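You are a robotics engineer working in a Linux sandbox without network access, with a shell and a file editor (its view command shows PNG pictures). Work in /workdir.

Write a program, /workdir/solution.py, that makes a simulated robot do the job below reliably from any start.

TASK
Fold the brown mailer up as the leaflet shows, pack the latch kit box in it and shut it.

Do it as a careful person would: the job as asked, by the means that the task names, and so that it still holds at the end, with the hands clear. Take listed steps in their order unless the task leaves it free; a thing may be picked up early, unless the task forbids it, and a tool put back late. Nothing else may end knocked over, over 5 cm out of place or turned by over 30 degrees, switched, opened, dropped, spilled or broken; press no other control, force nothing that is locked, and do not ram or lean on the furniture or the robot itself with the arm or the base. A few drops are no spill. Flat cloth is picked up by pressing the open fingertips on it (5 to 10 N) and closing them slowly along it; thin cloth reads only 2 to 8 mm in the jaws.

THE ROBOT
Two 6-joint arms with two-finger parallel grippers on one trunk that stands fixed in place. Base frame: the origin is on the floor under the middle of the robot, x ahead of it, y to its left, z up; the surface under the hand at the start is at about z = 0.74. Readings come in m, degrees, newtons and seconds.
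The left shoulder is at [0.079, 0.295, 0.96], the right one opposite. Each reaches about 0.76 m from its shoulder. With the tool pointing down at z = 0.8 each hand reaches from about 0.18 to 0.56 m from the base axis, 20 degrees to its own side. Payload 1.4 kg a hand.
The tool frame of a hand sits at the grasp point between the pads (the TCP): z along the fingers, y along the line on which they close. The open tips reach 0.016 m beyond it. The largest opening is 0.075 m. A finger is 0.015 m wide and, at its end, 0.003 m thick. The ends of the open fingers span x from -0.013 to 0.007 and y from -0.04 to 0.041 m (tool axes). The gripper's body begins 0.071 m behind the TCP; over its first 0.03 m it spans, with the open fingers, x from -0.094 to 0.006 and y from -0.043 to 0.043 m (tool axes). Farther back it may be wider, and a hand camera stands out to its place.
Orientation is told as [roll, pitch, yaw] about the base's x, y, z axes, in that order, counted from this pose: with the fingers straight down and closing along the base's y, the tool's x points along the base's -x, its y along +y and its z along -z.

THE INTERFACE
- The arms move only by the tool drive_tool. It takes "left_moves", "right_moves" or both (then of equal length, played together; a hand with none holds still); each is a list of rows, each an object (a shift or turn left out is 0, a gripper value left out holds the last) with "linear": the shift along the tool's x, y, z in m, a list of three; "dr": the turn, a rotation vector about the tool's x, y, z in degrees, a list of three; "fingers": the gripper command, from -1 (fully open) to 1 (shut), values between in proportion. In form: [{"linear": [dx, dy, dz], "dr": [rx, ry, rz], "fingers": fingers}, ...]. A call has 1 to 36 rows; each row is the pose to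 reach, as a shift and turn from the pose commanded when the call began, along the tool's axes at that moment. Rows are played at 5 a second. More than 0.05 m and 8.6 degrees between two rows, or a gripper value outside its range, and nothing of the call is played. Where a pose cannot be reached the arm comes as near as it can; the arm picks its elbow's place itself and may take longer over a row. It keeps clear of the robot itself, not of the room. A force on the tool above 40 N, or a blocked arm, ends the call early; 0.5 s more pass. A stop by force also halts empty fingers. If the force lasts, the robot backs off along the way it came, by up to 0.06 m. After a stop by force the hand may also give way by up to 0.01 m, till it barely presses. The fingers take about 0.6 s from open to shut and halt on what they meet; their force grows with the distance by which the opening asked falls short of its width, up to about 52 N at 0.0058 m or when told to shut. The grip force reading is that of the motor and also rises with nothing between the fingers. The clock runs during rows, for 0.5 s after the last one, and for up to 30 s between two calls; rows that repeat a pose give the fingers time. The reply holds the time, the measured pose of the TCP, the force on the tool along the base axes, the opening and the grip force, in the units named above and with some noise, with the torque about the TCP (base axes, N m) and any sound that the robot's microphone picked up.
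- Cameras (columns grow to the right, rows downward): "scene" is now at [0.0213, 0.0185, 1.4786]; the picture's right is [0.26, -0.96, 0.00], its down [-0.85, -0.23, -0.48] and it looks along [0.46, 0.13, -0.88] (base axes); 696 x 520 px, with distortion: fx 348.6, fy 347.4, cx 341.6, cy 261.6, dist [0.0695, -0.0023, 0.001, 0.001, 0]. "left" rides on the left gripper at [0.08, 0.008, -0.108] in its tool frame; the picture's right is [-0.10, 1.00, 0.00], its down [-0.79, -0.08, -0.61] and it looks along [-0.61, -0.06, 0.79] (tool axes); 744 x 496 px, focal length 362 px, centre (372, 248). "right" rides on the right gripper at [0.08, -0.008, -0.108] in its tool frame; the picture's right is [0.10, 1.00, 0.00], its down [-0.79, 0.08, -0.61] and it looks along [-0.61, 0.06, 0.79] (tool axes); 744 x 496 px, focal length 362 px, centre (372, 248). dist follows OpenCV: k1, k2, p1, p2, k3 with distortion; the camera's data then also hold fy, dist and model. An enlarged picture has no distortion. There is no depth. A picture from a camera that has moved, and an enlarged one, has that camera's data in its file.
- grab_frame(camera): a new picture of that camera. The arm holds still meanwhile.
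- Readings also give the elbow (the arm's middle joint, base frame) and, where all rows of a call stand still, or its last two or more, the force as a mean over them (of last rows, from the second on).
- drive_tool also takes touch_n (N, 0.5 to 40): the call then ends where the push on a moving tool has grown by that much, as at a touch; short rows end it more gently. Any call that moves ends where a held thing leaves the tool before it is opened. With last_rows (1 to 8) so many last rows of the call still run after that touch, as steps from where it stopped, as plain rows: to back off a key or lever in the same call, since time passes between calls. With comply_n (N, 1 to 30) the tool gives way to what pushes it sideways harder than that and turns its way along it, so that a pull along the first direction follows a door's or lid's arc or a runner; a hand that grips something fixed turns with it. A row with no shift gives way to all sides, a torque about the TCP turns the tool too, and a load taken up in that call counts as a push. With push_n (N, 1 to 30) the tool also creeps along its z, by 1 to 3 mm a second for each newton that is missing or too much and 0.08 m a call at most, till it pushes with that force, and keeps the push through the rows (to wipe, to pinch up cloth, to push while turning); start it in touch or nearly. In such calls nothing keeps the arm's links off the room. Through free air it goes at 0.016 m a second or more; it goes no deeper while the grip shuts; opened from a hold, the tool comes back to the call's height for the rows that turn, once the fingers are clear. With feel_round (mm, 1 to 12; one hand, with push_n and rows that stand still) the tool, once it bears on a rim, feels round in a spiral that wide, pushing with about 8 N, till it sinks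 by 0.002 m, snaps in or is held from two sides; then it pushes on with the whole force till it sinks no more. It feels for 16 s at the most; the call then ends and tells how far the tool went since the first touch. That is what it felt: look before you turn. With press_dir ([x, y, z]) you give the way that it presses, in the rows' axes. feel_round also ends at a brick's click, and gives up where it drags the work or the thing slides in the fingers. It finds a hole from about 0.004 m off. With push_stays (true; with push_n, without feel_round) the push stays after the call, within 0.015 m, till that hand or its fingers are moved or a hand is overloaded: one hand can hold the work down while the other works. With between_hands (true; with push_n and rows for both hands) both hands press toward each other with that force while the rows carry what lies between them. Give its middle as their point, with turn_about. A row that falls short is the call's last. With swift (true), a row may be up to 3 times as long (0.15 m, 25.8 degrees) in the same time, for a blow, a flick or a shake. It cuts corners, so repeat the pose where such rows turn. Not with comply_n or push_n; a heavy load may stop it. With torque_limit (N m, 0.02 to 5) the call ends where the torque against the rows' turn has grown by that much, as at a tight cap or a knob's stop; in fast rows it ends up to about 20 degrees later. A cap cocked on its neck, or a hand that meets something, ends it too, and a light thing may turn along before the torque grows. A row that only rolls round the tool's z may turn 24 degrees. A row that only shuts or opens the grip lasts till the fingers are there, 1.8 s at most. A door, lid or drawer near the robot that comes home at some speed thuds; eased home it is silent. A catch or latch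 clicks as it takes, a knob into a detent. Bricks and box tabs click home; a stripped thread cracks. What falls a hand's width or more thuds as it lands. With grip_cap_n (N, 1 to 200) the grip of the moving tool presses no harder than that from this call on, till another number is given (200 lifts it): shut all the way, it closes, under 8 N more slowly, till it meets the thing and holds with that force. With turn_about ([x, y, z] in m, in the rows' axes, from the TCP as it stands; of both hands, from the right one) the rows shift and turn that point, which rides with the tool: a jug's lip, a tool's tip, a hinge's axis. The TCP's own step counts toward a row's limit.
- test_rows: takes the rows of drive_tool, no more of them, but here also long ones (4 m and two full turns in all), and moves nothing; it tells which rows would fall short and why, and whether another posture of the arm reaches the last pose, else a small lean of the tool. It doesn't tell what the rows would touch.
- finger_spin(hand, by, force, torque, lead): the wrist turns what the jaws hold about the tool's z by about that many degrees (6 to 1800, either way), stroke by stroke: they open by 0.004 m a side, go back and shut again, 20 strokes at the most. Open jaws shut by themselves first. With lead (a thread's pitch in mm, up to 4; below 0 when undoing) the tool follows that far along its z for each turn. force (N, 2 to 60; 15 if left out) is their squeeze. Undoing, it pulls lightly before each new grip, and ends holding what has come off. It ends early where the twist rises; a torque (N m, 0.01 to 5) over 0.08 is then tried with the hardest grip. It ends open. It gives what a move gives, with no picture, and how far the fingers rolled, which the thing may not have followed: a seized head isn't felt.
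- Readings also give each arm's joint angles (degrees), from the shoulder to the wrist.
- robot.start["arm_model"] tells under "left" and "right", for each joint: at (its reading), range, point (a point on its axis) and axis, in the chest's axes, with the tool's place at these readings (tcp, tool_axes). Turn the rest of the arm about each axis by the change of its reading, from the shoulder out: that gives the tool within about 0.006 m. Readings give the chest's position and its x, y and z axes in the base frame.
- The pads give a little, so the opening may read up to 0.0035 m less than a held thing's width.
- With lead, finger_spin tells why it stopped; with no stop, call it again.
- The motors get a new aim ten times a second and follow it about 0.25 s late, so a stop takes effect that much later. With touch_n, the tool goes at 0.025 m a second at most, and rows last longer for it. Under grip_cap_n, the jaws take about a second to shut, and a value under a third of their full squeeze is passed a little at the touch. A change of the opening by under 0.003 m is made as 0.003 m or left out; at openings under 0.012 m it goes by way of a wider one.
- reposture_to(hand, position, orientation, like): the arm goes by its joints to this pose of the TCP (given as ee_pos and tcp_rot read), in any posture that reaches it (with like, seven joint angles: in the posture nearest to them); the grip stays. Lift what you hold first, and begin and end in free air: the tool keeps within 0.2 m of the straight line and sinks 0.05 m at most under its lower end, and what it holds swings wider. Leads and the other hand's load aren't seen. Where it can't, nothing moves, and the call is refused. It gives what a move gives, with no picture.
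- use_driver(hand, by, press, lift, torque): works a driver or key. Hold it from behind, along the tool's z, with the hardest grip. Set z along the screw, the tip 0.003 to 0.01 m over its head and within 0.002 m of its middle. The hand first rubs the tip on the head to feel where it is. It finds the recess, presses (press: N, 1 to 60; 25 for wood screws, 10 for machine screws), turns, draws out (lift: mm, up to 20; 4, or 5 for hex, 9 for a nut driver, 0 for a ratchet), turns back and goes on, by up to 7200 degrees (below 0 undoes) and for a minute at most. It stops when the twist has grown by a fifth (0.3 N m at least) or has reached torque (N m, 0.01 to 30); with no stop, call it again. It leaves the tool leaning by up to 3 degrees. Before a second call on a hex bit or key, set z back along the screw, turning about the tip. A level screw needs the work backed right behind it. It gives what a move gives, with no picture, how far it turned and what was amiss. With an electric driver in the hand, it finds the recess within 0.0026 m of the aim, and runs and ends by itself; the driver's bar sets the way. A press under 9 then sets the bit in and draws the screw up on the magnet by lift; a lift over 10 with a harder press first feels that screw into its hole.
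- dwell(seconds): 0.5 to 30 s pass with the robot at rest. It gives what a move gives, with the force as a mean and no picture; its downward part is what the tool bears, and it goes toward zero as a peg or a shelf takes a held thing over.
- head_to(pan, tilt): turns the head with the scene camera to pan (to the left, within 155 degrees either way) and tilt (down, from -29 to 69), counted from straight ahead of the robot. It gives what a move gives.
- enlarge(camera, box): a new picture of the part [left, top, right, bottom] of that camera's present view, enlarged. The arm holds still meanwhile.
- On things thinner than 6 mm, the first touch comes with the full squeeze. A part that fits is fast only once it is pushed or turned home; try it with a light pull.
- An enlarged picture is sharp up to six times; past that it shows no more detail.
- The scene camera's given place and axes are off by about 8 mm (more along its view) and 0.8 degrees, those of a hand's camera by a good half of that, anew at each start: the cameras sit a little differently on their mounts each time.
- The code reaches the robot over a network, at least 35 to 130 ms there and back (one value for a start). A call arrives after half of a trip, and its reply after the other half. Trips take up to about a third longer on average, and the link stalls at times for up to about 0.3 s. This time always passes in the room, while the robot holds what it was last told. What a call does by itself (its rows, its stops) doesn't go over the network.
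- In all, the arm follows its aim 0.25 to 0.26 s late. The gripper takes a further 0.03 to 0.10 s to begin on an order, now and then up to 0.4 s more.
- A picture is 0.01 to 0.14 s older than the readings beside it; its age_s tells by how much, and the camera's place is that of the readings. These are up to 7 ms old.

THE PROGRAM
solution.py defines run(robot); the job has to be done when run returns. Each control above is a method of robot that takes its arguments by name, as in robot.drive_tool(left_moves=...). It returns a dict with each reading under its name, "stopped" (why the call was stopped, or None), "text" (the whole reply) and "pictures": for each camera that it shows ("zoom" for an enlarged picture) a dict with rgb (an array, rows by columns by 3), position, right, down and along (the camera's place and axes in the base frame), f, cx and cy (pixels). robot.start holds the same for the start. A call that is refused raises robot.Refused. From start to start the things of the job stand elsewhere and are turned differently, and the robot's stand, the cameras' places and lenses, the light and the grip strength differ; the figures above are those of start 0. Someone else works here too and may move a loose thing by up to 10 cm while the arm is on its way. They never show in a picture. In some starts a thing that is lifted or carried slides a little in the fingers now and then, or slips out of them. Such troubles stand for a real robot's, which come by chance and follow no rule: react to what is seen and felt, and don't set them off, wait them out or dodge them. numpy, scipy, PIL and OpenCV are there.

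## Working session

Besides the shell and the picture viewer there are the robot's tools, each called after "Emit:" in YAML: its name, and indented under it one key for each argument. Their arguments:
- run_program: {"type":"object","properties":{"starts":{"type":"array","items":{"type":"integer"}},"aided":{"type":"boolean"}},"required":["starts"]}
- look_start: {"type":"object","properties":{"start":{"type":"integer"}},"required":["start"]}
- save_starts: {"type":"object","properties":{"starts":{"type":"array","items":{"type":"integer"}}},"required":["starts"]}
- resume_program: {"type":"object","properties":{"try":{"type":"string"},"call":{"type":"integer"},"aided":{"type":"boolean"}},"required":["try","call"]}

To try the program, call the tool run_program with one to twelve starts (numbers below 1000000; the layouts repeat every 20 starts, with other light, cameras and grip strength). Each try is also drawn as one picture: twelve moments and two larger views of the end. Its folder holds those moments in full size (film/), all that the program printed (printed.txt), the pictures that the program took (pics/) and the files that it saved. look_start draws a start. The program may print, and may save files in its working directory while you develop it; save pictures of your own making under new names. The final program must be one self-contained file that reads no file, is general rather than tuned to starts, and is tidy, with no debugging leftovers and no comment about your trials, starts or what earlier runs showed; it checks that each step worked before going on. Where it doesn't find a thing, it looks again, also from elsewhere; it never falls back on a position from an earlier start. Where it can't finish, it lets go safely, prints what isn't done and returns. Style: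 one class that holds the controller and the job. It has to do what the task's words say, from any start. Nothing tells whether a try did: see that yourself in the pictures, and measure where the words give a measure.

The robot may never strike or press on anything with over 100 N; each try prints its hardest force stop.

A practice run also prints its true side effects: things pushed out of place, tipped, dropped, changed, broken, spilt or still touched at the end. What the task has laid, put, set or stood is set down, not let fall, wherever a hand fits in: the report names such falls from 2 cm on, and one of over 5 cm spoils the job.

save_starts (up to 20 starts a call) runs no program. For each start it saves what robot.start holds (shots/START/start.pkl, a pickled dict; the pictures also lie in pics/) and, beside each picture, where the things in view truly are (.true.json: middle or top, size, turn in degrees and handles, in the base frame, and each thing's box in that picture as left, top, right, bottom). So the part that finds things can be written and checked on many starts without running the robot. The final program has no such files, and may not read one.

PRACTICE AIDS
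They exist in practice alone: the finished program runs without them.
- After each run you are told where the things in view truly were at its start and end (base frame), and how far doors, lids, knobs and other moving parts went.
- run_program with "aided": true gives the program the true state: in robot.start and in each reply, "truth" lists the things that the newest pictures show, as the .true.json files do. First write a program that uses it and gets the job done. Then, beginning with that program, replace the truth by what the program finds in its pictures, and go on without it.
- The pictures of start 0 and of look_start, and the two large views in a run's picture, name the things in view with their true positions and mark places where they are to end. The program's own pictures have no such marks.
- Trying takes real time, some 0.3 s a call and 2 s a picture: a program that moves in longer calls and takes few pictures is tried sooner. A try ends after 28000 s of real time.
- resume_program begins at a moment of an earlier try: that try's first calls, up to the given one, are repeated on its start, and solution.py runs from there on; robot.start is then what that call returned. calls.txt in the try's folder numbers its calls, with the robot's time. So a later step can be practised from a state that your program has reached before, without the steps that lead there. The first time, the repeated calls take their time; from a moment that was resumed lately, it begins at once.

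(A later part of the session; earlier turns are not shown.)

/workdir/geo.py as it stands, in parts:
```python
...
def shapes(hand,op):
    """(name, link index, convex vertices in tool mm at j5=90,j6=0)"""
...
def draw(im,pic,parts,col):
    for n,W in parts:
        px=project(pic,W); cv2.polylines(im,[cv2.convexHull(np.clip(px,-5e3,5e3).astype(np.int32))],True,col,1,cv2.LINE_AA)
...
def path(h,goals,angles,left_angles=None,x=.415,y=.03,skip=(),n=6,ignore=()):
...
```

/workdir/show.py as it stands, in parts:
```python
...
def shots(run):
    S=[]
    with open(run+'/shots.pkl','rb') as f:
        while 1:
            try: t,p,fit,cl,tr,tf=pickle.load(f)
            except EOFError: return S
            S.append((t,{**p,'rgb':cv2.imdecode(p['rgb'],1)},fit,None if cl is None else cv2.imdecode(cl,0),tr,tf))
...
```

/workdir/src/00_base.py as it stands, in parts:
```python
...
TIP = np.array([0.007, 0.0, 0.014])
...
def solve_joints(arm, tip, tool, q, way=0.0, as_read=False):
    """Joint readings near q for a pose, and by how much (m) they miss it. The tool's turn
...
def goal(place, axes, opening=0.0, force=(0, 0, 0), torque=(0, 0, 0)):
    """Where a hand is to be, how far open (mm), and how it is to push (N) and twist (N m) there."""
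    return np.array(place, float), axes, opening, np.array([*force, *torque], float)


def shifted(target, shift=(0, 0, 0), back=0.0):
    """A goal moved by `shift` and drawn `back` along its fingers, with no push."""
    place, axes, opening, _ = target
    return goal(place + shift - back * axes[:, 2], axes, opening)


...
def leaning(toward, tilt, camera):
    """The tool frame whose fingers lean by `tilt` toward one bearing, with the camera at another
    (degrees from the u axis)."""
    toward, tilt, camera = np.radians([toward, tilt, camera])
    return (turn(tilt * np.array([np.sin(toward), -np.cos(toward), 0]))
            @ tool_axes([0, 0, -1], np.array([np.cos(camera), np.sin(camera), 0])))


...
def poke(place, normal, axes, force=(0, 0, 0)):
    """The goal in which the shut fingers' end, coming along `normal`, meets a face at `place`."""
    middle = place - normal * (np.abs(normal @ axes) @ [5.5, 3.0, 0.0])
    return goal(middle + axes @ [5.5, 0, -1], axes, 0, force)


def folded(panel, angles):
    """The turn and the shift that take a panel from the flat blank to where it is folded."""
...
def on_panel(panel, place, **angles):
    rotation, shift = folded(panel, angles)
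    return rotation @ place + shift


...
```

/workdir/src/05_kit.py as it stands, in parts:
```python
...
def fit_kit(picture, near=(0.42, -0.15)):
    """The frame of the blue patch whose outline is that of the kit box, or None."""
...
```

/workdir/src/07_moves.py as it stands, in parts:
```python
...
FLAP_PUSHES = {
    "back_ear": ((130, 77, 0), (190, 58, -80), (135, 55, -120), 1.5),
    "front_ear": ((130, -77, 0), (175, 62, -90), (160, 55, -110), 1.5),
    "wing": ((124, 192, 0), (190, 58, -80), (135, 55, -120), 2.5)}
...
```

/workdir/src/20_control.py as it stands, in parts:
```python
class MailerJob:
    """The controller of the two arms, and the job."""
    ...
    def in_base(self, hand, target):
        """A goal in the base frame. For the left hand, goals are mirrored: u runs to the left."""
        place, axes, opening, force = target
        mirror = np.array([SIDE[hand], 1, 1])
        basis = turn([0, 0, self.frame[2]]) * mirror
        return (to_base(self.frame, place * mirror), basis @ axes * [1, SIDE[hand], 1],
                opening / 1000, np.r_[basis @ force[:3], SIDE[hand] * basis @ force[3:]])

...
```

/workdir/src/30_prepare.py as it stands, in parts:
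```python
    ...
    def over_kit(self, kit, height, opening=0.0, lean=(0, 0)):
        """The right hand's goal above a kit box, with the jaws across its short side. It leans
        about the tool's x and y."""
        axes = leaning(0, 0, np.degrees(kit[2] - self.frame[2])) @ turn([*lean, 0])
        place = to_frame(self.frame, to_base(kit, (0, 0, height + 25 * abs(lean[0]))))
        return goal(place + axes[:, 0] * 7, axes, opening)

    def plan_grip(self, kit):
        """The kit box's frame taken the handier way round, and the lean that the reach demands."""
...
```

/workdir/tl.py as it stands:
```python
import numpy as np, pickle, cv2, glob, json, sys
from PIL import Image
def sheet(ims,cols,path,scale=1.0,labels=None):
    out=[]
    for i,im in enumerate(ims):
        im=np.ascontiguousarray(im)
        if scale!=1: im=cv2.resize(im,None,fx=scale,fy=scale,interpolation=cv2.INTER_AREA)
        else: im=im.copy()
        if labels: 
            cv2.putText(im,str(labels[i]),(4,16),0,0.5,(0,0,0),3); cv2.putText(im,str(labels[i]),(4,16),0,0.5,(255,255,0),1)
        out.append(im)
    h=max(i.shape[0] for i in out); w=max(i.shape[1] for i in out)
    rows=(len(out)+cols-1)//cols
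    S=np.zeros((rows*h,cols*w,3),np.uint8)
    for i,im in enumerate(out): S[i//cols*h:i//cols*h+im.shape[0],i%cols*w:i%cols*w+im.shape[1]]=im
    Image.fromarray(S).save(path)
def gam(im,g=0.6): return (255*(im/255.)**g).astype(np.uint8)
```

```bash
cd /workdir; cat geo.py | head -60; cat > /tmp/k.py <<'E'
import sys; sys.path.insert(0,'/workdir')
from vt import *
def load(p):
    d=json.load(open(p+'.json')); d={k:(np.array(v) if isinstance(v,list) else v) for k,v in d.items()}
    d['rgb']=cv2.imread(p+'.png')[...,::-1].copy(); return d
import os
fs=sorted(glob.glob('runs/080_start1/pics/50*_zoom.png'))+sorted(glob.glob('runs/080_start6/pics/41[0-3]_zoom.png'))
print(fs)
ims=[]
for f in fs[-4:]:
    p=load(f[:-4]); rgb=cv2.GaussianBlur(p["rgb"].astype(np.float32),(0,0),.8); tint=(rgb[...,2]-rgb[...,0])/(rgb.sum(2)+30)
    im=p['rgb'].copy(); b=(tint>np.percentile(tint,70)+.08).astype(np.uint8); cv2.drawContours(im,cv2.findContours(b,0,1)[0],-1,(255,0,0),1); ims.append(im); print(f,p['f'],fit_kit(p))
sheet(ims,2,'v/a.png',1,[f[-30:] for f in fs[-4:]])
E
OMP_NUM_THREADS=1 python3 /tmp/k.py
```

```text
"""offline geometry helpers: rough hand shapes, mailer panels, clearance"""
from tl import *
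import glob
exec(''.join(open(f).read() for f in sorted(glob.glob('src/[0-8]*.py'))))
np.set_printoptions(precision=1, suppress=True, linewidth=200)
START=pickle.load(open('shots/12/start.pkl','rb'))
def links(arm,q):
    R,s=np.eye(3),np.zeros(3); out=[]
    for i in range(6):
        p=R@arm.points[i]+s; R=R@turn(arm.axes[i]*(q[i]-arm.at[i])); s=p-R@arm.points[i]; out.append((R,s))
    return out
from scipy.spatial import ConvexHull
def box(x,y,z): return np.array([(a,b,c) for a in x for b in y for c in z],float)
def cyl(a,b,r,n=10):
    a,b=np.array(a,float),np.array(b,float); d=unit(b-a); e=unit(np.cross(d,[.3,.5,.8])); f=np.cross(d,e)
    return np.array([p+r*(e*np.cos(t)+f*np.sin(t)) for p in (a,b) for t in np.arange(n)*2*np.pi/n])
def shapes(hand,op):
    """(name, link index, convex vertices in tool mm at j5=90,j6=0)"""
    S=[]
    for s in (1,-1):
        h=op/2
        S.append(('tip',5,np.vstack([box((-4,7),(s*h,s*(h+3)),(15,)),box((-15,7),(s*h,s*(h+7)),(-10,))])))
        S.append(('finger',5,np.vstack([box((-15,7),(s*h,s*(h+7)),(-10,)),box((-80,7),(s*h,s*(h+28)),(-62,-71))])))
    cy=8 if hand=='left' else -8
    S+=[('body',5,box((-94,6),(-43,43),(-71,-101))),('motor',5,cyl((-44,0,-101),(-44,0,-140),31)),
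        ('stalk',5,cyl((-14,0,-115),(80,cy,-115),7,6)),('camera',5,box((68,98),(cy-13,cy+13),(-102,-130))),
        ('l5',4,box((-80,-12),(-30,30),(-135,-195))),('l4',3,box((-140,-80),(-31,31),(-135,-200))),('l4b',3,np.vstack([box((-110,-80),(-31,31),(-190,)),cyl((-44,-35,-240),(-44,35,-240),35)])),
        ('fore',2,np.vstack([cyl((-44,-38,-240),(-44,38,-240),35),cyl((0,-32,-296),(0,32,-296),30),cyl((202,-45,-296),(202,45,-296),40)]))]
    return S
ARMS={h:read_arm(START,h) for h in HANDS}
for h,a in ARMS.items():
    a.q0=solve_joints(a,np.array([.4,-.3*SIDE[h],.9]),TOOL_DOWN,a.at,as_read=True)[0]; a.L0=links(a,a.q0); a.tcp0,a.T0=chain(a,a.q0)[:2]
def placed(hand,q,op):
    a=ARMS[hand]; L=links(a,q); out=[]
    for n,i,V in shapes(hand,op):
        W=a.tcp0+V@a.T0.T/1000; (R0,s0),(R,s)=a.L0[i],L[i]
        out.append((n,(W-s0)@R0@R.T+s))
    return out
def draw(im,pic,parts,col):
    for n,W in parts:
        px=project(pic,W); cv2.polylines(im,[cv2.convexHull(np.clip(px,-5e3,5e3).astype(np.int32))],True,col,1,cv2.LINE_AA)
import mujoco
PANELS={'front':[(-90,-59),(-90,-121.8),(90,-121.8),(90,-59)],'back':[(-90,59),(-90,121.9),(90,121.9),(90,59)],
 'lid':[(-82.2,121.9),(-82.2,236.5),(82.2,236.5),(82.2,121.9)],'tuck':[(-77.3,236.5),(-77.3,275),(-60,293.5),(60,293.5),(77.3,275),(77.3,236.5)],
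 'front_ear':[(90,-62),(90,-120.3),(119,-118.3),(144,-104.5),(144,-66),(140,-62)],'back_ear':[(90,62),(90,120.3),(119,118.3),(144,104.5),(144,66),(140,62)],
 'outer':[(93.2,-60.6),(156.3,-60.6),(156.3,60.6),(93.2,60.6)],'top':[(156.3,-56.5),(163.1,-56.5),(163.1,56.5),(156.3,56.5)],'inner':[(163.1,-56.5),(223.5,-53.5),(223.5,53.5),(163.1,56.5)],
 'wing':[(82,124),(91,125.5),(100,131),(109,139),(118,149),(127,160),(135.5,173),(135.5,212),(82.2,230.5)]}
def gjk(A,B):
    """distance of two convex vertex sets (Frank-Wolfe on the difference), 0 if touching"""
    from scipy.optimize import nnls
    S=[A[0]-B[0]]; v=S[0]
    for _ in range(25):
        w=A[(A@v).argmin()]-B[(B@v).argmax()]
        if v@v-v@w<1e-7*1+1e-3*(v@v): break
        S.append(w); M=np.array(S).T
        l=nnls(np.vstack([M,np.ones(len(S))*10]),np.array([0,0,0,10.]))[0]; l/=l.sum(); v=M@l; S=[s for s,x in zip(S,l) if x>1e-9]
        if v@v<1e-8: return 0.
    return float(np.sqrt(v@v))
def nearest(P,Q,cap=.06):
    best=(cap,'-')
['runs/080_start1/pics/508_zoom.png', 'runs/080_start6/pics/412_zoom.png']
runs/080_start1/pics/508_zoom.png 422.5 None
runs/080_start6/pics/412_zoom.png 427.3 None
```

View /workdir/v/a.png

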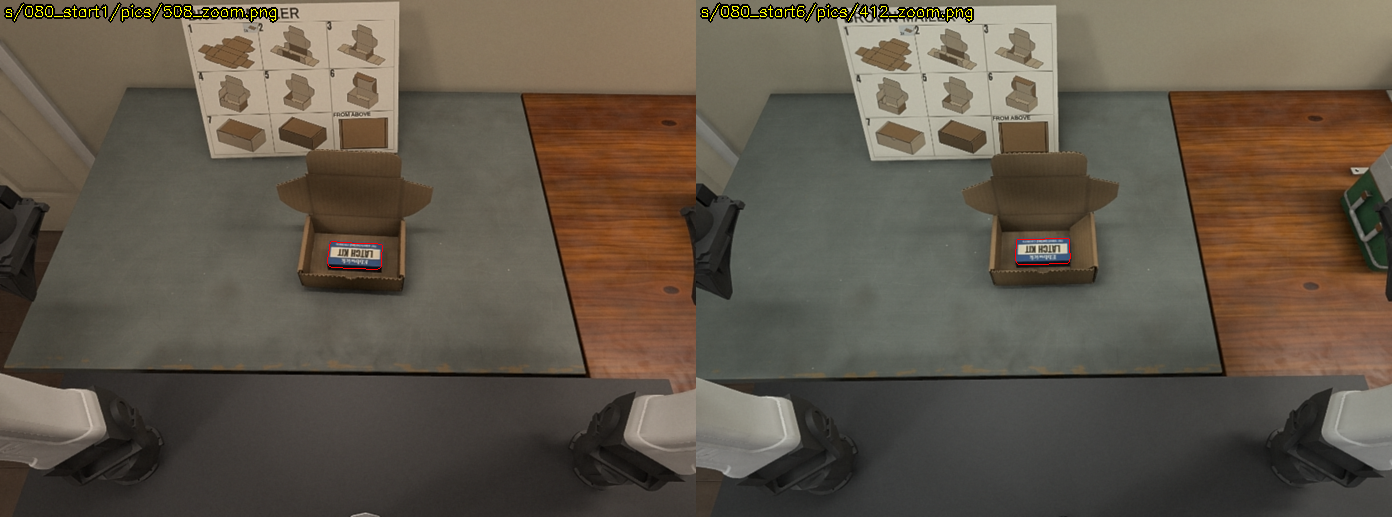

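```bash
cd /workdir; cat > /tmp/k.py <<'E'
import sys; sys.path.insert(0,'/workdir')
from geo import *
def job(p):
    j=MailerJob.__new__(MailerJob); j.__dict__.update(pickle.load(open('runs/'+p,'rb'))[1]); return j
j=job('080_start9/cp_11.pkl'); a=j.arms['right']; print(np.degrees(a.at), np.degrees(a.limits).T)
kit=np.array([.5517,-.2298,np.radians(59.9)])
k,lean=j.plan_grip(kit); print(k*[1000,1000,57.3],np.degrees(lean))
for y in 0,np.pi:
  for h in 25,85:
    q,m=solve_joints(a,*j.in_base('right',j.over_kit(kit+[0,0,y],h))[:2],a.at); print(y,h,np.degrees(q),m*1000)
j=job('080_start4/cp_7.pkl'); a=j.arms['left']; print(np.degrees(a.at), j.frame, j.creases)
E
OMP_NUM_THREADS=1 python3 /tmp/k.py; cut -c1-200 runs/080_start4/log.txt | awk '/^=== 7 /,0' | head -40
```

```text
[-22.2   6.3 104.5  69.2  90.9 -22.1] [[-148.  -88.    2.  -88.    2. -118.]
 [ 173.  118.  175.   88.  178.  118.]]
[ 551.7 -229.8  239.9] [ 0.6 -0.5]
0 25 [  3.5  58.   64.2  58.5  89.9 116.3] 5.370925079351703
0 85 [  3.5  53.9  58.   68.9  89.9 116.3] 5.367543802541079
3.141592653589793 25 [ 12.2  74.7  30.6  74.4  92.  -49.4] 0.7013755437844342
3.141592653589793 85 [ 12.3  67.8  30.6  79.   92.1 -49.8] 2.8192433974988487
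[ 4.7 13.8 95.4 71.9 89.6  4.6] [ 0.4  0.  -1.6] {'front': np.float64(76.27616583997929), 'back': np.float64(88.63536207074304), 'lid': np.float64(0.4813718284047058), 'tuck': np.float64(-1.464703856618049), 'left front_ear': np.float64(-2.276375480004656), 'left back_ear': np.float64(0.2861416426221927), 'left outer': np.float64(0.2450168047285033), 'left top': np.float64(-0.5405755208365233), 'left inner': np.float64(0.9925273343069136), 'left wing': np.float64(4.394616301910127), 'right front_ear': np.float64(86.06933333229425), 'right back_ear': np.float64(83.97329642810898), 'right outer': np.float64(0.24011032440153382), 'right top': np.float64(-0.02136417723449266), 'right inner': np.float64(0.7062073017456904), 'right wing': np.float64(-1.4432811838672468)}
=== 7 call 236 t 418 real 1461: a left ear is not folded in
[lid] eRF=88 | 1 -1 y-0.0 | r:63 63 115 F(1 -2 -2) o2
  measure 0.93 at [413.6  27.1 -88.9] err [0.2 0.1 0.1] 
[steady] wL=8.3 | 0 -0 y-0.1 | l:147 64 167 F(-0 -1 1) o71 r:64 63 113 F(-1 2 9) o2
SETBACK the left arm does not reach its place ['fold_flap', 'reach', 'posture']
[at setback]  | 0 -0 y-0.1 |
  measure 0.95 at [409.4  22.  -92.8] err [0.1 0.1 0. ] 
--- retry call 260
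[lid]  | 0 -3 y-0.7 | r:64 61 114 F(0 1 0) o2
  measure 0.95 at [406.3  22.1 -93.2] err [ 0.2  0.2 -0.1] 
[steady]  | 0 -0 y-0.1 | r:64 64 112 F(0 3 7) o2
[15 [ 1  1 -2]] eLB=49 | 1 -1 y0.3 | l:130 49 19 F(1 2 -0) o0
[45 [-6  4 -9]] eLB=21 | 1 -1 y0.4 | l:121 20 18 F(-1 1 -1) o0
[75 [-2  4  5]] eLB=14 | 1 -0 y-0.0 | l:111 16 18 F(2 1 -1) o0
[100 [ 5 -5 -1]]  | 1 -0 y-0.0 | l:86 19 26 F(1 1 -0) o0
[120 [ 2 -3 -1]]  | 1 -0 y-0.0 | l:71 21 23 F(-0 1 -0) o0
[135 [ 2 -1  0]]  | 1 -0 y-0.0 | l:63 25 22 F(1 1 -1) o0
[144 [1 0 1]]  | 1 -0 y-0.0 | l:59 28 20 F(0 1 0) o0
[over]  | 1 -1 y-0.1 |
  measure 0.95 at [405.7  21.6 -93.4] err [ 0.1  0.3 -0.1] 
--- retry call 281
  measure 0.95 at [418.5  29.5 -90.2] err [ 0.8  0.4 -0. ] 
[steady]  | 0 -1 y-0.1 | l:165 18 50 F(0 -1 -1) o0
[15 [ 0 -1 -4]] eLB=48 | 0 -1 y-0.1 | l:131 47 21 F(2 3 -1) o0
[45 [-7  6 -8]] eLB=22 | 1 -2 y0.2 | l:123 20 16 F(1 0 -0) o0
[75 [-1  5  7]] eLB=14 | 1 -1 y-0.4 | l:112 17 16 F(3 0 0) o0
[100 [ 5 -6 -1]] eLB=16 | 1 -1 y-0.5 | l:86 20 27 F(-0 1 -1) o0
[120 [ 4 -2 -1]]  | 1 -1 y-0.5 | l:72 22 23 F(-0 1 -1) o0
[135 [ 2 -2 -1]]  | 1 -1 y-0.5 | l:63 27 23 F(0 0 -2) o0
[144 [0 0 1]]  | 1 -1 y-0.5 | l:58 28 20 F(0 0 -1) o0
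[over]  | 1 -1 y-0.4 |
  measure 0.94 at [417.3  29.1 -90.7] err [ 0.2  0.3 -0.1] 
--- retry call 298
[steady]  | 0 -0 y-0.1 | l:175 22 50 F(-0 -0 -0) o0
[15 [-1  3 -6]] eLB=48 | 0 -0 y-0.1 | l:131 45 17 F(1 1 -2) o0
[45 [-6  4 -8]] eLB=22 | 0 -0 y0.0 | l:122 21 17 F(0 1 -1) o0
[75 [-2  5 10]]  | 0 1 y-0.4 | l:116 17 16 F(4 0 -1) o0
[100 [ 5 -8 -3]] eLB=18 | 0 1 y-0.5 | l:84 20 29 F(0 2 -1) o0
[120 [ 3 -3 -2]]  | 0 1 y-0.4 | l:71 22 23 F(-0 2 0) o0
[135 [ 1  0 -1]]  | 0 1 y-0.4 | l:62 25 21 F(-0 1 -0) o0
```

```bash
cd /workdir; cut -c1-200 runs/080_start8/log.txt | awk '/^=== 7 /,/^=== 8/' | head -24; echo; cut -c1-200 runs/080_start1/log.txt | awk '/^=== 3 /,/^=== 4/' | head -44; echo; cut -c1-160 runs/080_start3/log.txt | awk '/^=== 2 /,0' | head -14
```

```text
=== 7 call 231 t 408 real 1517: a left ear is not folded in
[lid] eRF=86 wR=1.2 | 1 -1 y0.4 | r:64 59 113 F(1 -5 -1) o2
  measure 0.88 at [417.6  28.2 -91.9] err [ 0.4  0.2 -0. ] 
[steady] wL=8.9 | 0 -0 y0.0 | l:145 63 171 F(-1 -2 -1) o70 r:65 59 110 F(-2 3 8) o2
[15 [  0   5 -10]] eLB=1.2 | 0 -0 y-0.1 | l:130 41 15 F(-0 3 -1) o0
   STOPPED call 246 stopped in row 4 (left hand): the arm was blocked; the commanded pose is now the measured  ['stops so far: 1']
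SETBACK stopped in row 4 (left hand): the arm was blocked; the commanded pose is now the measured one ['fold_flap', 'sweep', 'move', 'play', 'give_up_move']
[at setback] B=88 | -1 -0 y-0.0 UP1 t1 | l:120 38 27 F(1 1 -1) o0 r:64 61 113 F(0 -0 -1) o2
  measure 0.89 at [402.5  29.3 -92.9] err [0.2 0.3 0.1] 
--- retry call 261
[lid] B=86 lid=1.6 | -0 -3 y-0.7 | r:63 63 118 F(-0 2 0) o2
  measure 0.89 at [399.9  30.1 -93.4] err [0.2 0.1 0.1] 
  measure 0.88 at [414.9  32.8 -90.2] err [0.2 0.3 0.1] 
[steady] B=88 | -0 0 y-0.3 | r:64 62 116 F(-1 2 7) o2
[15 [  0   6 -13]] eLB=2.7 | 0 -1 y-0.1 | l:129 38 15 F(0 3 -2) o0
[45 [ 2 -2  0]] eLB=8.2 | 0 -1 y-0.0 | l:122 33 23 F(2 2 -1) o0
[75 [1 2 5]] eLB=67 | 1 -1 y0.0 | l:109 19 19 F(1 1 -1) o0
[100 [1 1 2]] eLB=95 | 1 -1 y0.0 | l:88 15 20 F(1 2 -2) o0
[120 [ 1 -1  2]] eLB=116 | 1 -1 y-0.0 | l:72 19 22 F(2 0 0) o0
[135 [-1 -1  1]] eLB=131 | 0 -1 y-0.0 | l:63 23 21 F(0 -1 -1) o0
[144 [0 0 1]] eLB=140 | 0 -1 y-0.0 | l:58 27 20 F(2 -1 -1) o0
[over]  | 0 -1 y-0.2 |
  measure 0.88 at [414.5  32.5 -90.5] err [ 0.2  0.3 -0. ] 
=== 8 call 285 t 512 real 1978: a left ear is not folded in

=== 3 call 131 t 174 real 525: the front wall is not up
  measure 0.99 at [360.1  34.3 -92.5] err [ 0.6  0.1 -0. ] 
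[bite]  | 0 -2 y-0.1 | r:56 -91 -0 F(-0 0 22) o67
[prised] F=2.9 | 0 -1 y-0.1 | r:55 -82 15 F(1 -2 20) o58
  measure 0.96 at [360.   34.7 -92.6] err [1.2 0.4 0.1] 
[bite]  | 0 -3 y-0.2 | r:57 -90 -0 F(1 0 22) o69
[prised]  | 0 -2 y-0.2 | r:56 -81 15 F(1 -2 20) o58
  measure 0.96 at [359.2  34.9 -92.7] err [1.2 0.4 0. ] 
[30 [ 10 -15 -20]]  | 1 -1 y-0.1 | l:44 31 2 F(3 -2 21) o36 r:55 -70 34 F(0 -0 -1) o40
[45 [-4 -3 -5]]  | 1 -1 y-0.1 | r:69 -77 38 F(0 -0 -0) o40
[60 [ 0  0 -6]]  | 1 -1 y-0.1 | r:65 -65 50 F(1 -0 -1) o40
[75 [ 2  3 -9]]  | 1 -1 y-0.1 | r:63 -46 59 F(1 -2 1) o40
[90 [ 0  5 -9]]  | 1 -1 y-0.1 | r:65 -32 61 F(2 -1 1) o40
[110 [-2  6 -8]]  | 1 -1 y-0.1 | r:67 -13 57 F(1 0 0) o40
[130 [-3  5 -5]]  | 1 -1 y-0.1 | r:68 -1 46 F(2 -2 1) o40
[140 [-4  3 -7]]  | 1 -1 y-0.1 | r:69 5 36 F(1 0 0) o40
[147 [-4  1 -8]]  | 1 -1 y-0.1 | r:69 7 28 F(1 -1 0) o40
[over]  | 1 -1 y-0.1 |
  measure 0.96 at [359.2  34.2 -92.8] err [0.9 0.3 0. ] 
--- retry call 169
  measure 0.99 at [359.1  34.2 -92.8] err [ 0.9  0.4 -0. ] 
[bite]  | 0 -2 y0.0 | l:69 33 101 F(1 -0 -1) o36 r:57 -91 -0 F(-1 -2 21) o64
   STOPPED call 176 None ['right hand out of reach, approached as far as the arm can: row 3 (row 3: the arm would meet the other arm; short by 0.008 m and 2.0 degrees)']
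SETBACK a pose was out of reach ['raise_front', 'prise_front', 'move', 'play', 'give_up_move']
[at setback] F=15 | 0 -2 y-0.0 | l:74 52 104 F(0 5 -2) o36 r:57 -89 5 F(1 -2 19) o64
  measure 0.98 at [358.9  33.2 -92.5] err [ 0.5 -0.2  0.1] eLF=9/0 eRF=10/0
--- retry call 191
  measure 0.99 at [359.   33.3 -92.6] err [ 0.6  0.  -0. ] eRF=7/0 eLF=4/0
[bite] F=3.9 | 0 -3 y-0.2 | r:56 -91 -0 F(1 -2 22) o67
[prised] F=11 | -0 -2 y-0.2 | r:55 -83 15 F(1 2 18) o57
  measure 0.96 at [358.1  33.8 -92.7] err [1.1 0.4 0.1] 
[bite]  | 1 -3 y-0.2 | r:56 -90 -0 F(-0 -1 22) o65
[prised] F=43 | -0 -1 y-0.1 | r:55 -84 16 F(1 -1 20) o58
  measure 0.96 at [359.   34.4 -92.6] err [1.4 0.6 0.1] 
[30 [ 0  2 -1]] F=26 | 1 -1 y-0.1 | l:42 30 2 F(2 -2 20) o36 r:65 -93 25 F(1 -5 -1) o40
[45 [-1  2  2]] F=39 | 1 -1 y0.3 | r:66 -85 37 F(1 -4 -2) o40
[60 [-3  0  7]] F=47 | 2 1 y1.3 | r:68 -76 44 F(1 -4 -2) o40
[75 [-3  1 10]] F=60 | 2 1 y1.4 | r:68 -64 52 F(3 -7 3) o40
[90 [-2  4 -2]] F=86 | 2 1 y1.3 | r:67 -39 60 F(2 -5 -0) o40
[110 [ 0  4 -2]] F=108 | 2 2 y1.5 | r:65 -20 56 F(0 -3 1) o40
[130 [ 1  4 -3]] F=130 | 2 2 y1.5 | r:64 -3 46 F(2 -2 3) o40
[140 [1 4 0]] F=137 eLF=-4.1 eRF=-4.1 | 2 2 y1.6 | r:64 1 41 F(2 -4 7) o40
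[147 [1 3 2]] F=141 eLF=-13 eRF=-13 | 2 2 y1.5 | r:64 4 38 F(3 -4 10) o40
[over] eLF=-18 eRF=-18 | 2 2 y1.6 |

=== 2 call 65 t 80 real 248: the blank could not be squared up
  measure 0.24 at [372.   46.2 -94.1] err [-14.3   5.9  12.3] 
  measure 0.98 at [ 386.8   39.6 -106.2] err [ 0.5 -0.7  0.1] 
[dragged]  | -1 -1 y-0.1 |
  measure 0.97 at [ 380.8   37.  -102.9] err [ 0.6 -0.4  0.1] 
[dragged]  | -0 -1 y-0.1 | l:125 -38 70 F(-0 2 -0) o0 r:138 31 70 F(1 -1 -1) o0
  measure 0.97 at [ 377.6   35.7 -100.8] err [ 0.5 -0.4  0.1] 
[dragged]  | -0 -1 y-0.1 | l:127 -29 70 F(0 0 -2) o0
  measure 0.97 at [375.3  35.3 -99.4] err [ 0.3 -0.4  0.1] 
[dragged]  | -0 -0 y-0.1 | l:130 -23 70 F(-0 0 -1) o0 r:135 27 70 F(0 -1 -1) o0
  measure 0.97 at [373.   34.4 -98. ] err [ 0.4 -0.4  0.1] 
[dragged]  | -0 -0 y-0.1 | l:131 -17 69 F(0 -1 -2) o0
  measure 0.97 at [371.4  33.8 -97. ] err [ 0.4 -0.4  0.1] 
[dragged]  | -0 -0 y-0.1 | l:133 -11 70 F(-1 -0 -1) o0
```

```bash
cd /workdir; cat > /tmp/k.py <<'E'
import sys; sys.path.insert(0,'/workdir')
from geo import *
def job(p):
    j=MailerJob.__new__(MailerJob); j.__dict__.update(pickle.load(open('runs/'+p,'rb'))[1]); return j
j=job('080_start9/cp_11.pkl'); a=j.arms['right']
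kit=np.array([.5517,-.2298,np.radians(59.9)])
k,lean=j.plan_grip(kit)
q,m=solve_joints(a,*j.in_base('right',j.over_kit(k,85,75,lean))[:2],a.at); print(np.degrees(q),m*1000)
for p in '080_start4/cp_7r1.pkl','080_start8/cp_7.pkl','080_start2/cp_7.pkl':
  j=job(p); j.frame=np.array([.4136,.0271,np.radians(-89 if '4' in p[9] else -92)]); a=j.arms['left']; print(p,np.degrees(a.at),np.degrees(a.error[:6]))
  flap='back_ear'; place, first, last, force = FLAP_PUSHES[flap]; stand={'front':80,'back':87}
  def at(angle, push=1.0):
            angles = {**stand, flap: angle}
            face = folded(flap, angles)[0]
            axes = leaning(*(np.array(first) + np.subtract(last, first) * max(angle, 0) / 142))
            return poke(on_panel(flap, place, **angles), face[:, 2], axes, force * push * face[:, 2]), face
  start=at(-24,0)[0]; q=a.at
  for t in [shifted(start,(60,0,50)),shifted(start,(25,0,5)),start]+[at(x)[0] for x in (0,15,45,75,120,144)]:
    q,m=solve_joints(a,*j.in_base('left',t)[:2],q); print(t[0],np.degrees(q),round(m*1000,1))
E
OMP_NUM_THREADS=1 python3 /tmp/k.py;  for k in 1 2 5 6 7 9 10; do  cut -c1-200 runs/080_start$k/log.txt | awk '/^=== 7 /,/^=== 8/' | grep -E "^\[(15|45)"; done
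```

```text
[ 11.   67.1  30.6  86.3  86.  -69.4] 24.994004786842243
080_start4/cp_7r1.pkl [ 4.7 13.8 95.4 71.9 89.6  4.6] [-0.6 -0.  -0.1 -3.8 -0.6  1.5]
[185.5  77.3  68.7] [ -3.5  77.5  30.6  86.3  44.2 -15.2] 20.5
[150.5  77.3  23.7] [ -2.3  85.5  30.6  86.3  32.6 -23.7] 2.9
[125.5  77.3  18.7] [  1.   84.1  33.7  79.9  33.3 -17.5] 0.0
[131.8  61.9  19.5] [  0.3  77.5  47.4  73.9  33.5 -18.7] 0.0
[131.8  51.2  20. ] [ -0.4  67.   68.6  55.2  32.9 -10.9] 0.0
[123.5  31.   20.8] [-0.1 53.  97.9 21.4 34.   7.7] 0.0
[105.3  17.3  21.2] [  2.7  45.  117.9  -8.6  39.8  26.9] 0.0
[70.7 18.6 20.8] [ 11.   41.3 132.4 -37.1  56.7  48.8] 0.0
[57.5 28.1 20.2] [ 15.6  41.  134.7 -43.5  67.5  56.3] 0.0
080_start8/cp_7.pkl [  5.7   0.3 110.8  68.4  90.9   5.7] [-0.7 -0.1  0.6  5.1 -1.4 -4.1]
[185.5  77.3  68.7] [ -6.1  79.6  30.6  86.3  34.  -26. ] 6.2
[150.5  77.3  23.7] [ -1.3  84.2  30.6  77.   35.  -18.1] 2.1
[125.5  77.3  18.7] [  1.6  84.8  30.6  74.2  34.2 -14.7] 1.0
[131.8  61.9  19.5] [  0.9  80.7  39.5  72.6  34.5 -17.5] 0.0
[131.8  51.2  20. ] [  0.1  68.8  63.4  53.   33.5 -10. ] 0.0
[123.5  31.   20.8] [ 0.1 53.8 94.1 18.9 33.8  8.3] 0.0
[105.3  17.3  21.2] [  2.5  44.9 115.4 -12.2  38.5  28.2] 0.0
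[70.7 18.6 20.8] [ 10.3  40.3 131.5 -43.3  54.4  51.6] 0.0
[57.5 28.1 20.2] [ 14.8  39.7 134.5 -50.9  64.8  59.6] 0.0
080_start2/cp_7.pkl [18.1 16.4 91.9 71.3 89.5 18.2] [ 0.2  0.4  0.7  1.1 -0.4  1. ]
[185.5  77.3  68.7] [ -6.3  77.4  34.6  86.3  36.1 -27.3] 3.6
[150.5  77.3  23.7] [ -2.2  84.8  30.6  81.9  34.6 -24.2] 1.3
[125.5  77.3  18.7] [  0.7  85.5  30.6  79.1  33.7 -20.9] 0.3
[131.8  61.9  19.5] [ -0.   79.3  43.5  74.1  33.9 -22.6] 0.0
[131.8  51.2  20. ] [ -0.8  68.3  65.5  55.5  33.  -15.2] 0.0
[123.5  31.   20.8] [-0.9 53.8 95.4 21.9 33.3  2.9] 0.0
[105.3  17.3  21.2] [  1.6  45.1 116.4  -9.1  38.   22.8] 0.0
[70.7 18.6 20.8] [  9.7  40.8 132.4 -40.5  53.9  46.4] 0.0
[57.5 28.1 20.2] [ 14.3  40.4 135.3 -48.1  64.4  54.5] 0.0
[15 [-1  7 -7]] eLB=30 | -0 -0 y0.2 | l:131 44 13 F(2 3 -1) o0
[45 [ 3 -2  2]] eLB=42 | -0 -1 y0.2 | l:123 34 22 F(1 3 -1) o0
[15 [ 2  1 -2]] eLB=13 | -1 -0 y-0.1 | l:129 50 19 F(0 4 -1) o0
[45 [-1  3  0]] eLB=45 | -1 -1 y0.1 | l:124 30 18 F(1 3 -0) o0
[15 [ 0  7 -7]] eLB=25 | -0 -0 y-0.2 | l:130 44 13 F(-0 4 -2) o0
[45 [1 0 1]] eLB=42 | -0 -0 y-0.1 | l:123 33 21 F(1 3 0) o0
[15 [ 1  3 -2]] eLB=14 | 1 -0 y-0.0 | l:130 50 17 F(1 4 -2) o0
[45 [0 1 0]] eLB=43 | 1 -1 y0.1 | l:123 31 20 F(1 3 -0) o0
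[15 [ 0  7 -6]] eLB=24 | 1 -1 y0.3 | l:130 45 14 F(0 2 -1) o0
[45 [ 1 -1  0]] eLB=40 | 1 -1 y0.4 | l:123 32 22 F(2 1 -1) o0
[15 [ 0  3 -4]] eLB=18 | 0 -1 y0.5 | l:131 48 17 F(1 5 -1) o0
[45 [0 0 0]] eLB=42 | 0 -2 y0.6 | l:124 31 21 F(2 3 -2) o0
[15 [ 1  0 -3]] eLB=13 | 0 -1 y0.2 | l:130 49 20 F(1 4 -1) o0
[45 [-1  3  0]] eLB=39 | 0 -1 y0.3 | l:124 30 18 F(1 4 -1) o0
```

```bash
cd /workdir; python3 show.py 80.8 80.4; grep -h calibration runs/080_start{4,8,2,1}/log.txt | cut -c1-150
```

```text
[(0, 'm0'), (1, 'm2'), (2, 'm2'), (3, 'm3'), (4, 'm3'), (5, 'm3'), (6, 'm3'), (7, 'm4'), (8, 'm4'), (9, 'm4'), (10, 'm4'), (11, 'm5'), (12, 'm5'), (13, 'm5'), (14, 'm6'), (15, 'm7'), (16, 'setback'), (17, 'm7'), (18, 'm7'), (19, 'm7'), (20, 'm7'), (21, 'm8'), (22, 'setback'), (23, 'm9'), (24, 'm9'), (25, 'm9'), (26, 'm9'), (27, 'm9'), (28, 'm9'), (29, 'm9'), (30, 'm9'), (31, 'm9'), (32, 'm9'), (33, 'm9'), (34, 'm9'), (35, 'm9'), (36, 'm9'), (37, 'm9'), (38, 'm9'), (39, 'm9'), (40, 'unfinished')]
[(0, 'm0'), (1, 'm2'), (2, 'm2'), (3, 'm2'), (4, 'm3'), (5, 'm3'), (6, 'm3'), (7, 'm3'), (8, 'm4'), (9, 'm4'), (10, 'm4'), (11, 'm4'), (12, 'm5'), (13, 'm5'), (14, 'm5'), (15, 'm6'), (16, 'm7'), (17, 'setback'), (18, 'm7'), (19, 'm7'), (20, 'm7'), (21, 'm7'), (22, 'm7'), (23, 'm7'), (24, 'm7'), (25, 'unfinished')]
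calibration left [0.9 0.7 0.6 0.4 0.6 1.  0.8] [16.9 -1.2  2.9]
calibration right [0.7 0.7 1.  0.4 0.7 0.6 0.7] [ 4.7  4.  11.5]
calibration left [1.  0.9 0.5 1.  0.1 0.4 0.8] [17.8 -0.2  2.1]
calibration right [0.9 0.8 0.2 0.6 0.3 0.4 0.4] [ 4.3  3.9 11.5]
calibration left [0.4 0.4 0.4 0.2 0.9 0.8] [ 5.8  0.2 14.9]
calibration right [0.8 0.3 1.3 0.3 0.8 0.5 0.8] [ 9.  -3.2 14.5]
calibration left [0.9 1.5 1.  1.  0.3 1. ] [ 5.   0.2 15.3]
calibration right [1.1 1.3 1.  0.9 0.4 0.5 1.2] [ 8.7 -3.3 14.5]
calibration left [0.7 0.4 0.1 0.3 0.5 0.2 0.9] [ 9.9 -5.2 12.9]
calibration right [0.9 0.7 0.8 0.5 0.8 0.9 1.3] [ 4.7  2.4 18.6]
calibration left [0.6 0.7 0.3 1.3 0.3 0.2 0.2] [10.  -4.8 12.8]
calibration right [0.9 0.1 0.4 0.7 0.3 0.4 0.6] [ 4.8  2.1 18.7]
calibration left [1.6 0.7 0.4 0.6 0.5 1.  0.5] [ 7.  -2.6 17. ]
calibration right [0.7 0.3 0.8 0.4 0.5 0.6 0.5] [ 4.8 -4.2 14.6]
calibration left [0.5 0.3 0.4 0.7 0.3 0.2 0.4] [ 7.2 -2.5 16.1]
calibration right [0.8 1.  0.5 0.4 0.3 0.6 0.3] [ 4.7 -4.  14.5]
```

```bash
cd /workdir; sed -n 333,429p src/00_base.py; grep -h calibration runs/080_start{3,5,6,7,9,10}/log.txt | awk '{print $2, $(NF-2), $(NF-1), $NF}' | paste - - - -; ls runs/080_start4/pics | grep left | head -20
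```

```text
    at, out = at[index], out[index]
    steps = np.arange(-reach - 3, reach + 3.01, 0.5)
    profile = sample(image, at[:, None] + out[:, None] * steps[:, None])
    fall, steps = profile[:, :-4] - profile[:, 4:], steps[2:-2]
    best = (fall * (1 - 0.4 * (steps / (reach + 3)) ** 2))[:, 1:-1].argmax(1) + 1
    before, peak, after = (fall[np.arange(len(at)), best + k] for k in (-1, 0, 1))
    fine = np.clip(0.5 * (before - after) / np.minimum(before - 2 * peak + after, -1e-6), -1, 1)
    good = peak > max(3.0, 0.3 * np.percentile(peak, 75))
    return index[good], (at + out * (steps[best] + 0.5 * fine)[:, None])[good], out[good]


def fit_blank(picture, frame, spread, reaches, hidden=None):
    """Fit the flat blank's outline to a picture by correcting the camera (6 values) and the
    blank's frame (3 values), each by about its `spread`."""
    image, x, spread = warmth(picture["rgb"]), np.zeros(9), np.array(spread)
    points, normals = blank_edges()
    for reach in reaches:
        now = frame + x[6:]
        index, pixels, out = match_edges(moved(picture, x), image, to_base(now, points),
                                         normals @ turn([0, 0, now[2]]).T, reach, hidden)
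        if len(index) < 50:
            return None

        def misses(y):
            at = project(moved(picture, y * spread), to_base(frame + (y * spread)[6:], points[index]))
            return np.r_[np.sum((at - pixels) * out, 1), 0.5 * y]

        fit = least_squares(misses, x / spread, loss="cauchy", f_scale=max(0.5, reach / 5),
                            x_scale="jac", max_nfev=15)
        x = fit.x * spread
    close = np.abs(fit.fun[:-9]) < 1.2
    slope = fit.jac[:-9, :6] / spread[:6]
    return SimpleNamespace(camera=x[:6], frame=frame + x[6:], share=close.mean(),
                           count=int(close.sum()), information=slope.T @ slope)


def gripper_mask(hand):
    """Where a hand's own open gripper may stand in its camera's picture."""
    outline = np.array([(270, 180), (310, 190), (310, 380), (440, 380), (440, 330), (450, 170),
                        (505, 170), (565, 260), (744, 370), (744, 496), (75, 496), (80, 385),
                        (210, 255)])
    if hand == "right":
        outline = outline * [-1, 1] + [744, 0]
    return cv2.fillPoly(np.zeros((496, 744), np.uint8), [outline.astype(np.int32)], 1) > 0


def find_fingertips(pictures, tool):
    """The middle of the open fingertips, as the first picture's camera is said to see it."""
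    left, top, zoom = 200, 150, 4
    grey = np.percentile([p["rgb"][top:top + 120, left:left + 350].mean(2) for p in pictures], 75, 0)
    grey = cv2.resize(grey.astype(np.float32), None, fx=zoom, fy=zoom, interpolation=cv2.INTER_CUBIC)
    picture, rays = pictures[0], []
    for start in (0, 175 * zoom):
        part = grey[:, start:start + 175 * zoom]
        level = (np.percentile(part[-60:], 12) + np.median(part[:100])) / 2
        labels = cv2.connectedComponents((part < level).astype(np.uint8))[1]
        if not labels[-1].any():
            return None
        rows, columns = np.nonzero(labels == np.bincount(labels[-1][labels[-1] > 0]).argmax())
        end = (rows > rows.min() + 3) & (rows <= rows.min() + 8)
        x = left + (start + columns[end].mean() + 0.5) / zoom - 0.5
        y = top + (rows.min() + 0.5) / zoom - 0.5
        rays.append(picture["along"] + (picture["right"] * (x - picture["cx"])
                                        + picture["down"] * (y - picture["cy"])) / picture["f"])
    span = np.column_stack([-rays[0], rays[1]])
    depths = np.linalg.lstsq(span, 0.078 * tool[:, 1], rcond=None)[0]
    if np.linalg.norm(span @ depths - 0.078 * tool[:, 1]) > 0.002:
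        return None
    return picture["position"] + (depths[0] * rays[0] + depths[1] * rays[1]) / 2



def fit_errors(arm, views, seen):
    """An arm's errors from views (picture, fit, joints, their last ways) of the blank, in which
    the fingertips are `seen` at a place of the tool frame. Also each view's miss (m)."""
    equations = []
    for picture, fit, q, way in views:
        tip, tool, _, known, columns = error_terms(arm, q, way)
        lever = tip + tool @ (seen - TIP) - picture["position"]
        found = picture["position"] + fit.camera[:3] + turn(fit.camera[3:]) @ lever
        carry = np.eye(6)
        carry[:3, 3:] = -cross(np.eye(3), lever)
        doubt = (0.25 * carry @ np.linalg.inv(fit.information) @ carry.T
                 + np.diag([0.0004] * 3 + [0.0015] * 3) ** 2)
        equations.append((np.hstack([columns, np.vstack([np.zeros((3, 3)), tool])]),
                          np.r_[found - tip, fit.camera[3:]] - known, np.linalg.inv(doubt)))
    trust = np.ones(len(equations))
    for _ in range(5):
        normal, right = np.diag(ERROR_SPREAD ** -2.0), ERROR_MEAN / ERROR_SPREAD ** 2
        for share, (a, b, weight) in zip(trust, equations):
            normal, right = normal + share * a.T @ weight @ a, right + share * a.T @ weight @ b
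        error = np.linalg.solve(normal, right)
        trust = [1 / (1 + (a @ error - b) @ weight @ (a @ error - b) / 20)
                 for a, b, weight in equations]
    return error, np.array([np.linalg.norm((a @ error - b)[:3]) for a, b, _ in equations])


left -0.3 11. ]	right -4.3 18. ]	left 3.9 -1.2 17.2]	right [8.2 2.9 6.7]
left 2.6 -1.8 17.5]	right [7.6 2.7 7.2]	left 9.6 -1.2 14.3]	right 0.5 -1.2 18.7]
left [10.5 -1. 13.5]	right 1.6 -1.6 17.8]	left 7.8 3. 17.4]	right 5.7 -1.7 12.8]
left 6.7 2.7 17.9]	right 5.6 -1.9 12.4]	left 2.9 -4.6 20.6]	right 8.4 2.2 20.8]
left 3.1 -4.4 20.4]	right 7.9 2.5 21.2]	left [10.1 -2.8 14.8]	right 2.4 21. ]
left [10.1 -2.9 14.5]	right 2. 2.6 21.5]		
000_left.json
000_left.png
008_left.json
008_left.png
012_left.json
012_left.png
015_left.json
015_left.png
019_left.json
019_left.png
022_left.json
022_left.png
026_left.json
026_left.png
029_left.json
029_left.png
097_left.json
097_left.png
100_left.json
100_left.png
```

```bash
cd /workdir; cat > /tmp/k.py <<'E'
import sys; sys.path.insert(0,'/workdir')
from vt import *
ims=[];lab=[]
for k,h in ((4,'left'),(8,'left'),(3,'right'),(4,'right')):
    fs=sorted(glob.glob(f'runs/080_start{k}/pics/*_{h}.png'))[1:8]
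    P=[cv2.imread(f)[...,::-1] for f in fs]
    left, top, zoom = 200, 150, 4
    grey = np.percentile([p[top:top + 120, left:left + 350].mean(2) for p in P], 75, 0)
    grey = cv2.resize(grey.astype(np.float32), None, fx=zoom, fy=zoom, interpolation=cv2.INTER_CUBIC)
    im=np.dstack([np.clip((grey/255)**.6*255,0,255)]*3).astype(np.uint8)
    for start in (0,700):
        part = grey[:, start:start + 175 * zoom]
        level = (np.percentile(part[-60:], 12) + np.median(part[:100])) / 2
        labels = cv2.connectedComponents((part < level).astype(np.uint8))[1]
        rows, columns = np.nonzero(labels == np.bincount(labels[-1][labels[-1] > 0]).argmax())
        end = (rows > rows.min() + 3) & (rows <= rows.min() + 8)
        cv2.circle(im,(int(start+columns[end].mean()),int(rows.min())),6,(255,0,0),1); print(k,h,(start+columns[end].mean())/4+200,rows.min()/4+150)
    ims.append(im); lab.append(f'{k}{h}')
sheet(ims,2,'v/a.png',.5,lab)
E
OMP_NUM_THREADS=1 python3 /tmp/k.py; python3 show.py 80.8/16 && cp v/a.png v/b.png; OMP_NUM_THREADS=1 python3 /tmp/k.py >/dev/null
```

```text
4 left 252.86746987951807 205.25
4 left 476.52462121212125 186.0
8 left 277.9012738853503 215.0
8 left 474.3452380952381 198.25
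3 right 265.2872340425532 191.25
3 right 460.4266666666667 207.5
4 right 282.7006578947368 205.0
4 right 481.5 222.0
```

View /workdir/v/a.png

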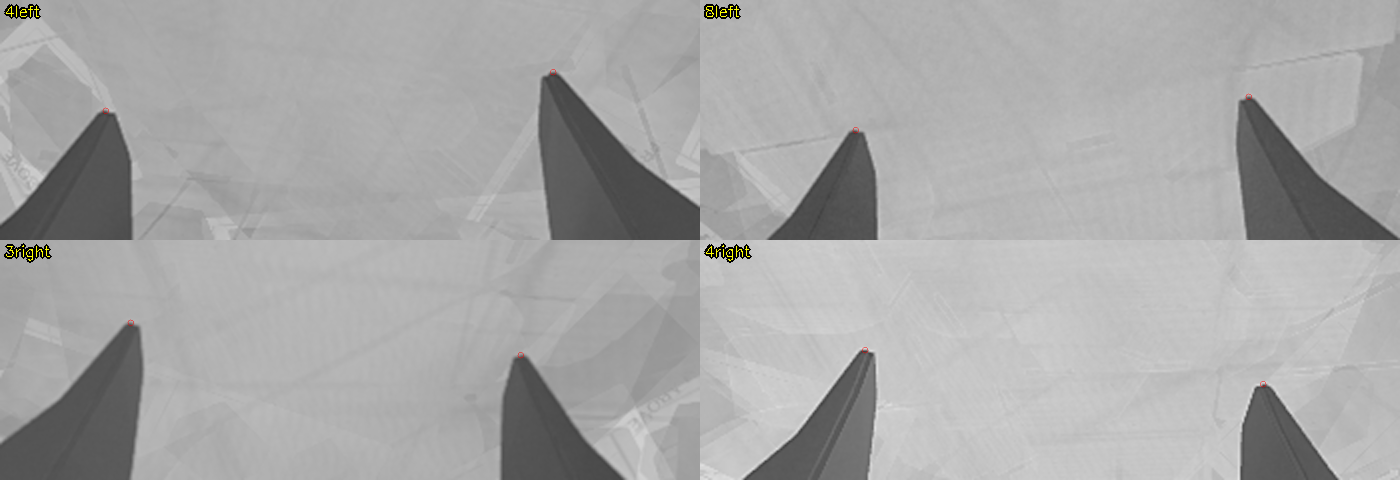

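View /workdir/v/b.png

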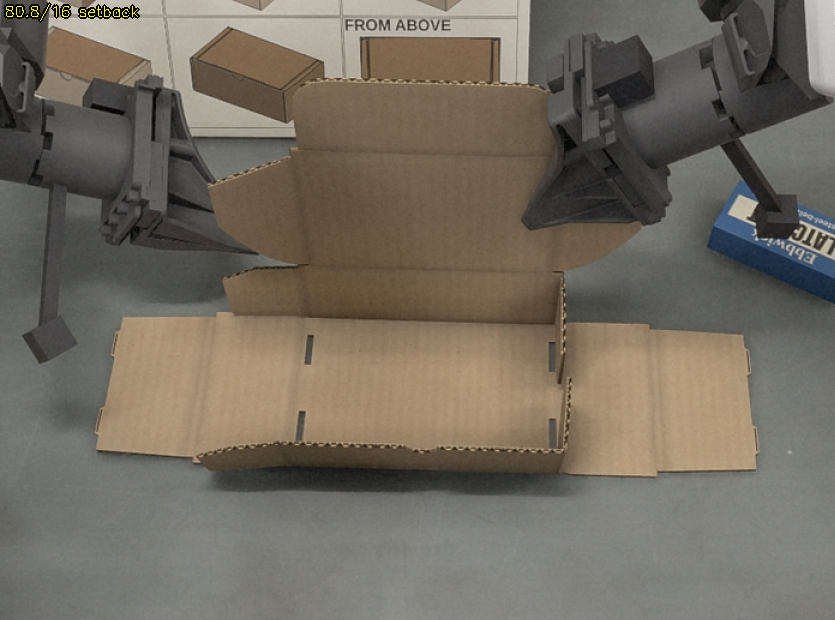

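```bash
cd /workdir; ls runs/080_start8 runs/080_start8/film; sed -n 243,249p runs/080_start8/calls.txt | cut -c1-600; sed -n 240,250p runs/080_start8/times.txt
```

```text
runs/080_start8:
calls.txt
cp_0.pkl
cp_1.pkl
cp_2.pkl
cp_3.pkl
cp_4.pkl
cp_5.pkl
cp_6.pkl
cp_7.pkl
cp_7r1.pkl
cp_8.pkl
cp_9.pkl
film
film.png
log.txt
pics
printed.txt
shots.pkl
solution.py
times.txt

runs/080_start8/film:
00_0s.png
01_21s.png
02_57s.png
03_83s.png
04_112s.png
05_158s.png
06_203s.png
07_292s.png
08_372s.png
09_474s.png
10_644s.png
11_683s.png
243 430.8 s drive_tool
244 432.9 s drive_tool
245 434.3 s drive_tool
246 436.3 s drive_tool
247 436.3 s enlarge
248 437.1 s drive_tool
249 438.5 s drive_tool
240 drive_tool 0.01 7.45 425.90 72004.4 4
241 enlarge 0.00 4.21 -1.00 72008.6 0
242 drive_tool 0.83 7.48 427.60 72016.9 1
243 drive_tool 0.01 16.73 430.80 72033.7 13
244 drive_tool 0.01 9.62 432.90 72043.3 7
245 drive_tool 0.01 7.12 434.30 72050.4 4
246 drive_tool 0.01 9.37 436.30 72059.8 4
247 enlarge 0.01 2.67 -1.00 72062.5 0
248 drive_tool 0.01 5.85 437.10 72068.3 1
249 drive_tool 0.01 9.37 438.50 72077.7 4
250 drive_tool 0.01 6.00 440.10 72083.7 5
```

```bash
cd /workdir; cat > /tmp/k.py <<'E'
import sys; sys.path.insert(0,'/workdir')
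from show import *
def job(p):
    j=MailerJob.__new__(MailerJob); j.__dict__.update(pickle.load(open('runs/'+p,'rb'))[1]); return j
j=job('080_start8/cp_7.pkl'); j.frame=np.array([.4176,.0282,np.radians(-91.9)]); a=j.arms['left']
s=shots('runs/080_start8')[16]; pic=s[1]; im=np.ascontiguousarray(gam(pic['rgb'],.75))
flap='back_ear'; place, first, last, force = FLAP_PUSHES[flap]; stand={'front':80,'back':87}
def at(angle, push=1.0):
            angles = {**stand, flap: angle}
            face = folded(flap, angles)[0]
            axes = leaning(*(np.array(first) + np.subtract(last, first) * max(angle, 0) / 142))
            return poke(on_panel(flap, place, **angles), face[:, 2], axes, force * push * face[:, 2]), face
for t,c in ((at(-24)[0],(0,255,0)),(goal((120,38,27),at(30)[0][1]),(255,0,0))):
    tip,tool=j.in_base('left',t)[:2]
    for n,i,V in shapes('left',0)[:8]:
        draw(im,pic,[(n,tip+(V/1000-TIP)@tool.T)],c)
sheet([im],1,'v/a.png',1.2,['']); print(j.reply['text'][:1500])
E
OMP_NUM_THREADS=1 python3 /tmp/k.py
```

```text
clock: 407.8
left_ee_pos: [0.4913, 0.0932, 0.872]
left_tcp_rot: [1.2, -57.8, -90.6]
left_ft_force: [1.8, 2.0, 6.6]
left_torque: [-0.2, -0.06, 0.0]
left_opening: 0.0021
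left_grasp_force: 52.8
left_joint angles: [11.8, 38.0, 0.0, 89.1, 33.7, 34.4, -67.9]
left_elbow: [0.2388, 0.263, 1.168]
right_ee_pos: [0.3984, -0.164, 0.8027]
right_tcp_rot: [58.2, -5.5, -12.1]
right_ft_force: [0.4, 0.0, -0.9]
right_torque: [-0.04, 0.0, 0.01]
right_opening: 0.0
right_grasp_force: 37.9
right_joint angles: [-1.6, 36.3, 0.0, 123.6, -1.2, 34.3, 18.8]
right_elbow: [0.2361, -0.305, 1.1731]
right joints allow a turn about the tool's z of: [100.0, -140.0]
chest position: [-0.0001, -0.0001, 0.96]
chest axes: [[1.0, 0.0, 0.0001], [0.0, 1.0, 0.0], [-0.0001, 0.0, 1.0]]
head pan, tilt: [-0.1, 60.1]
```

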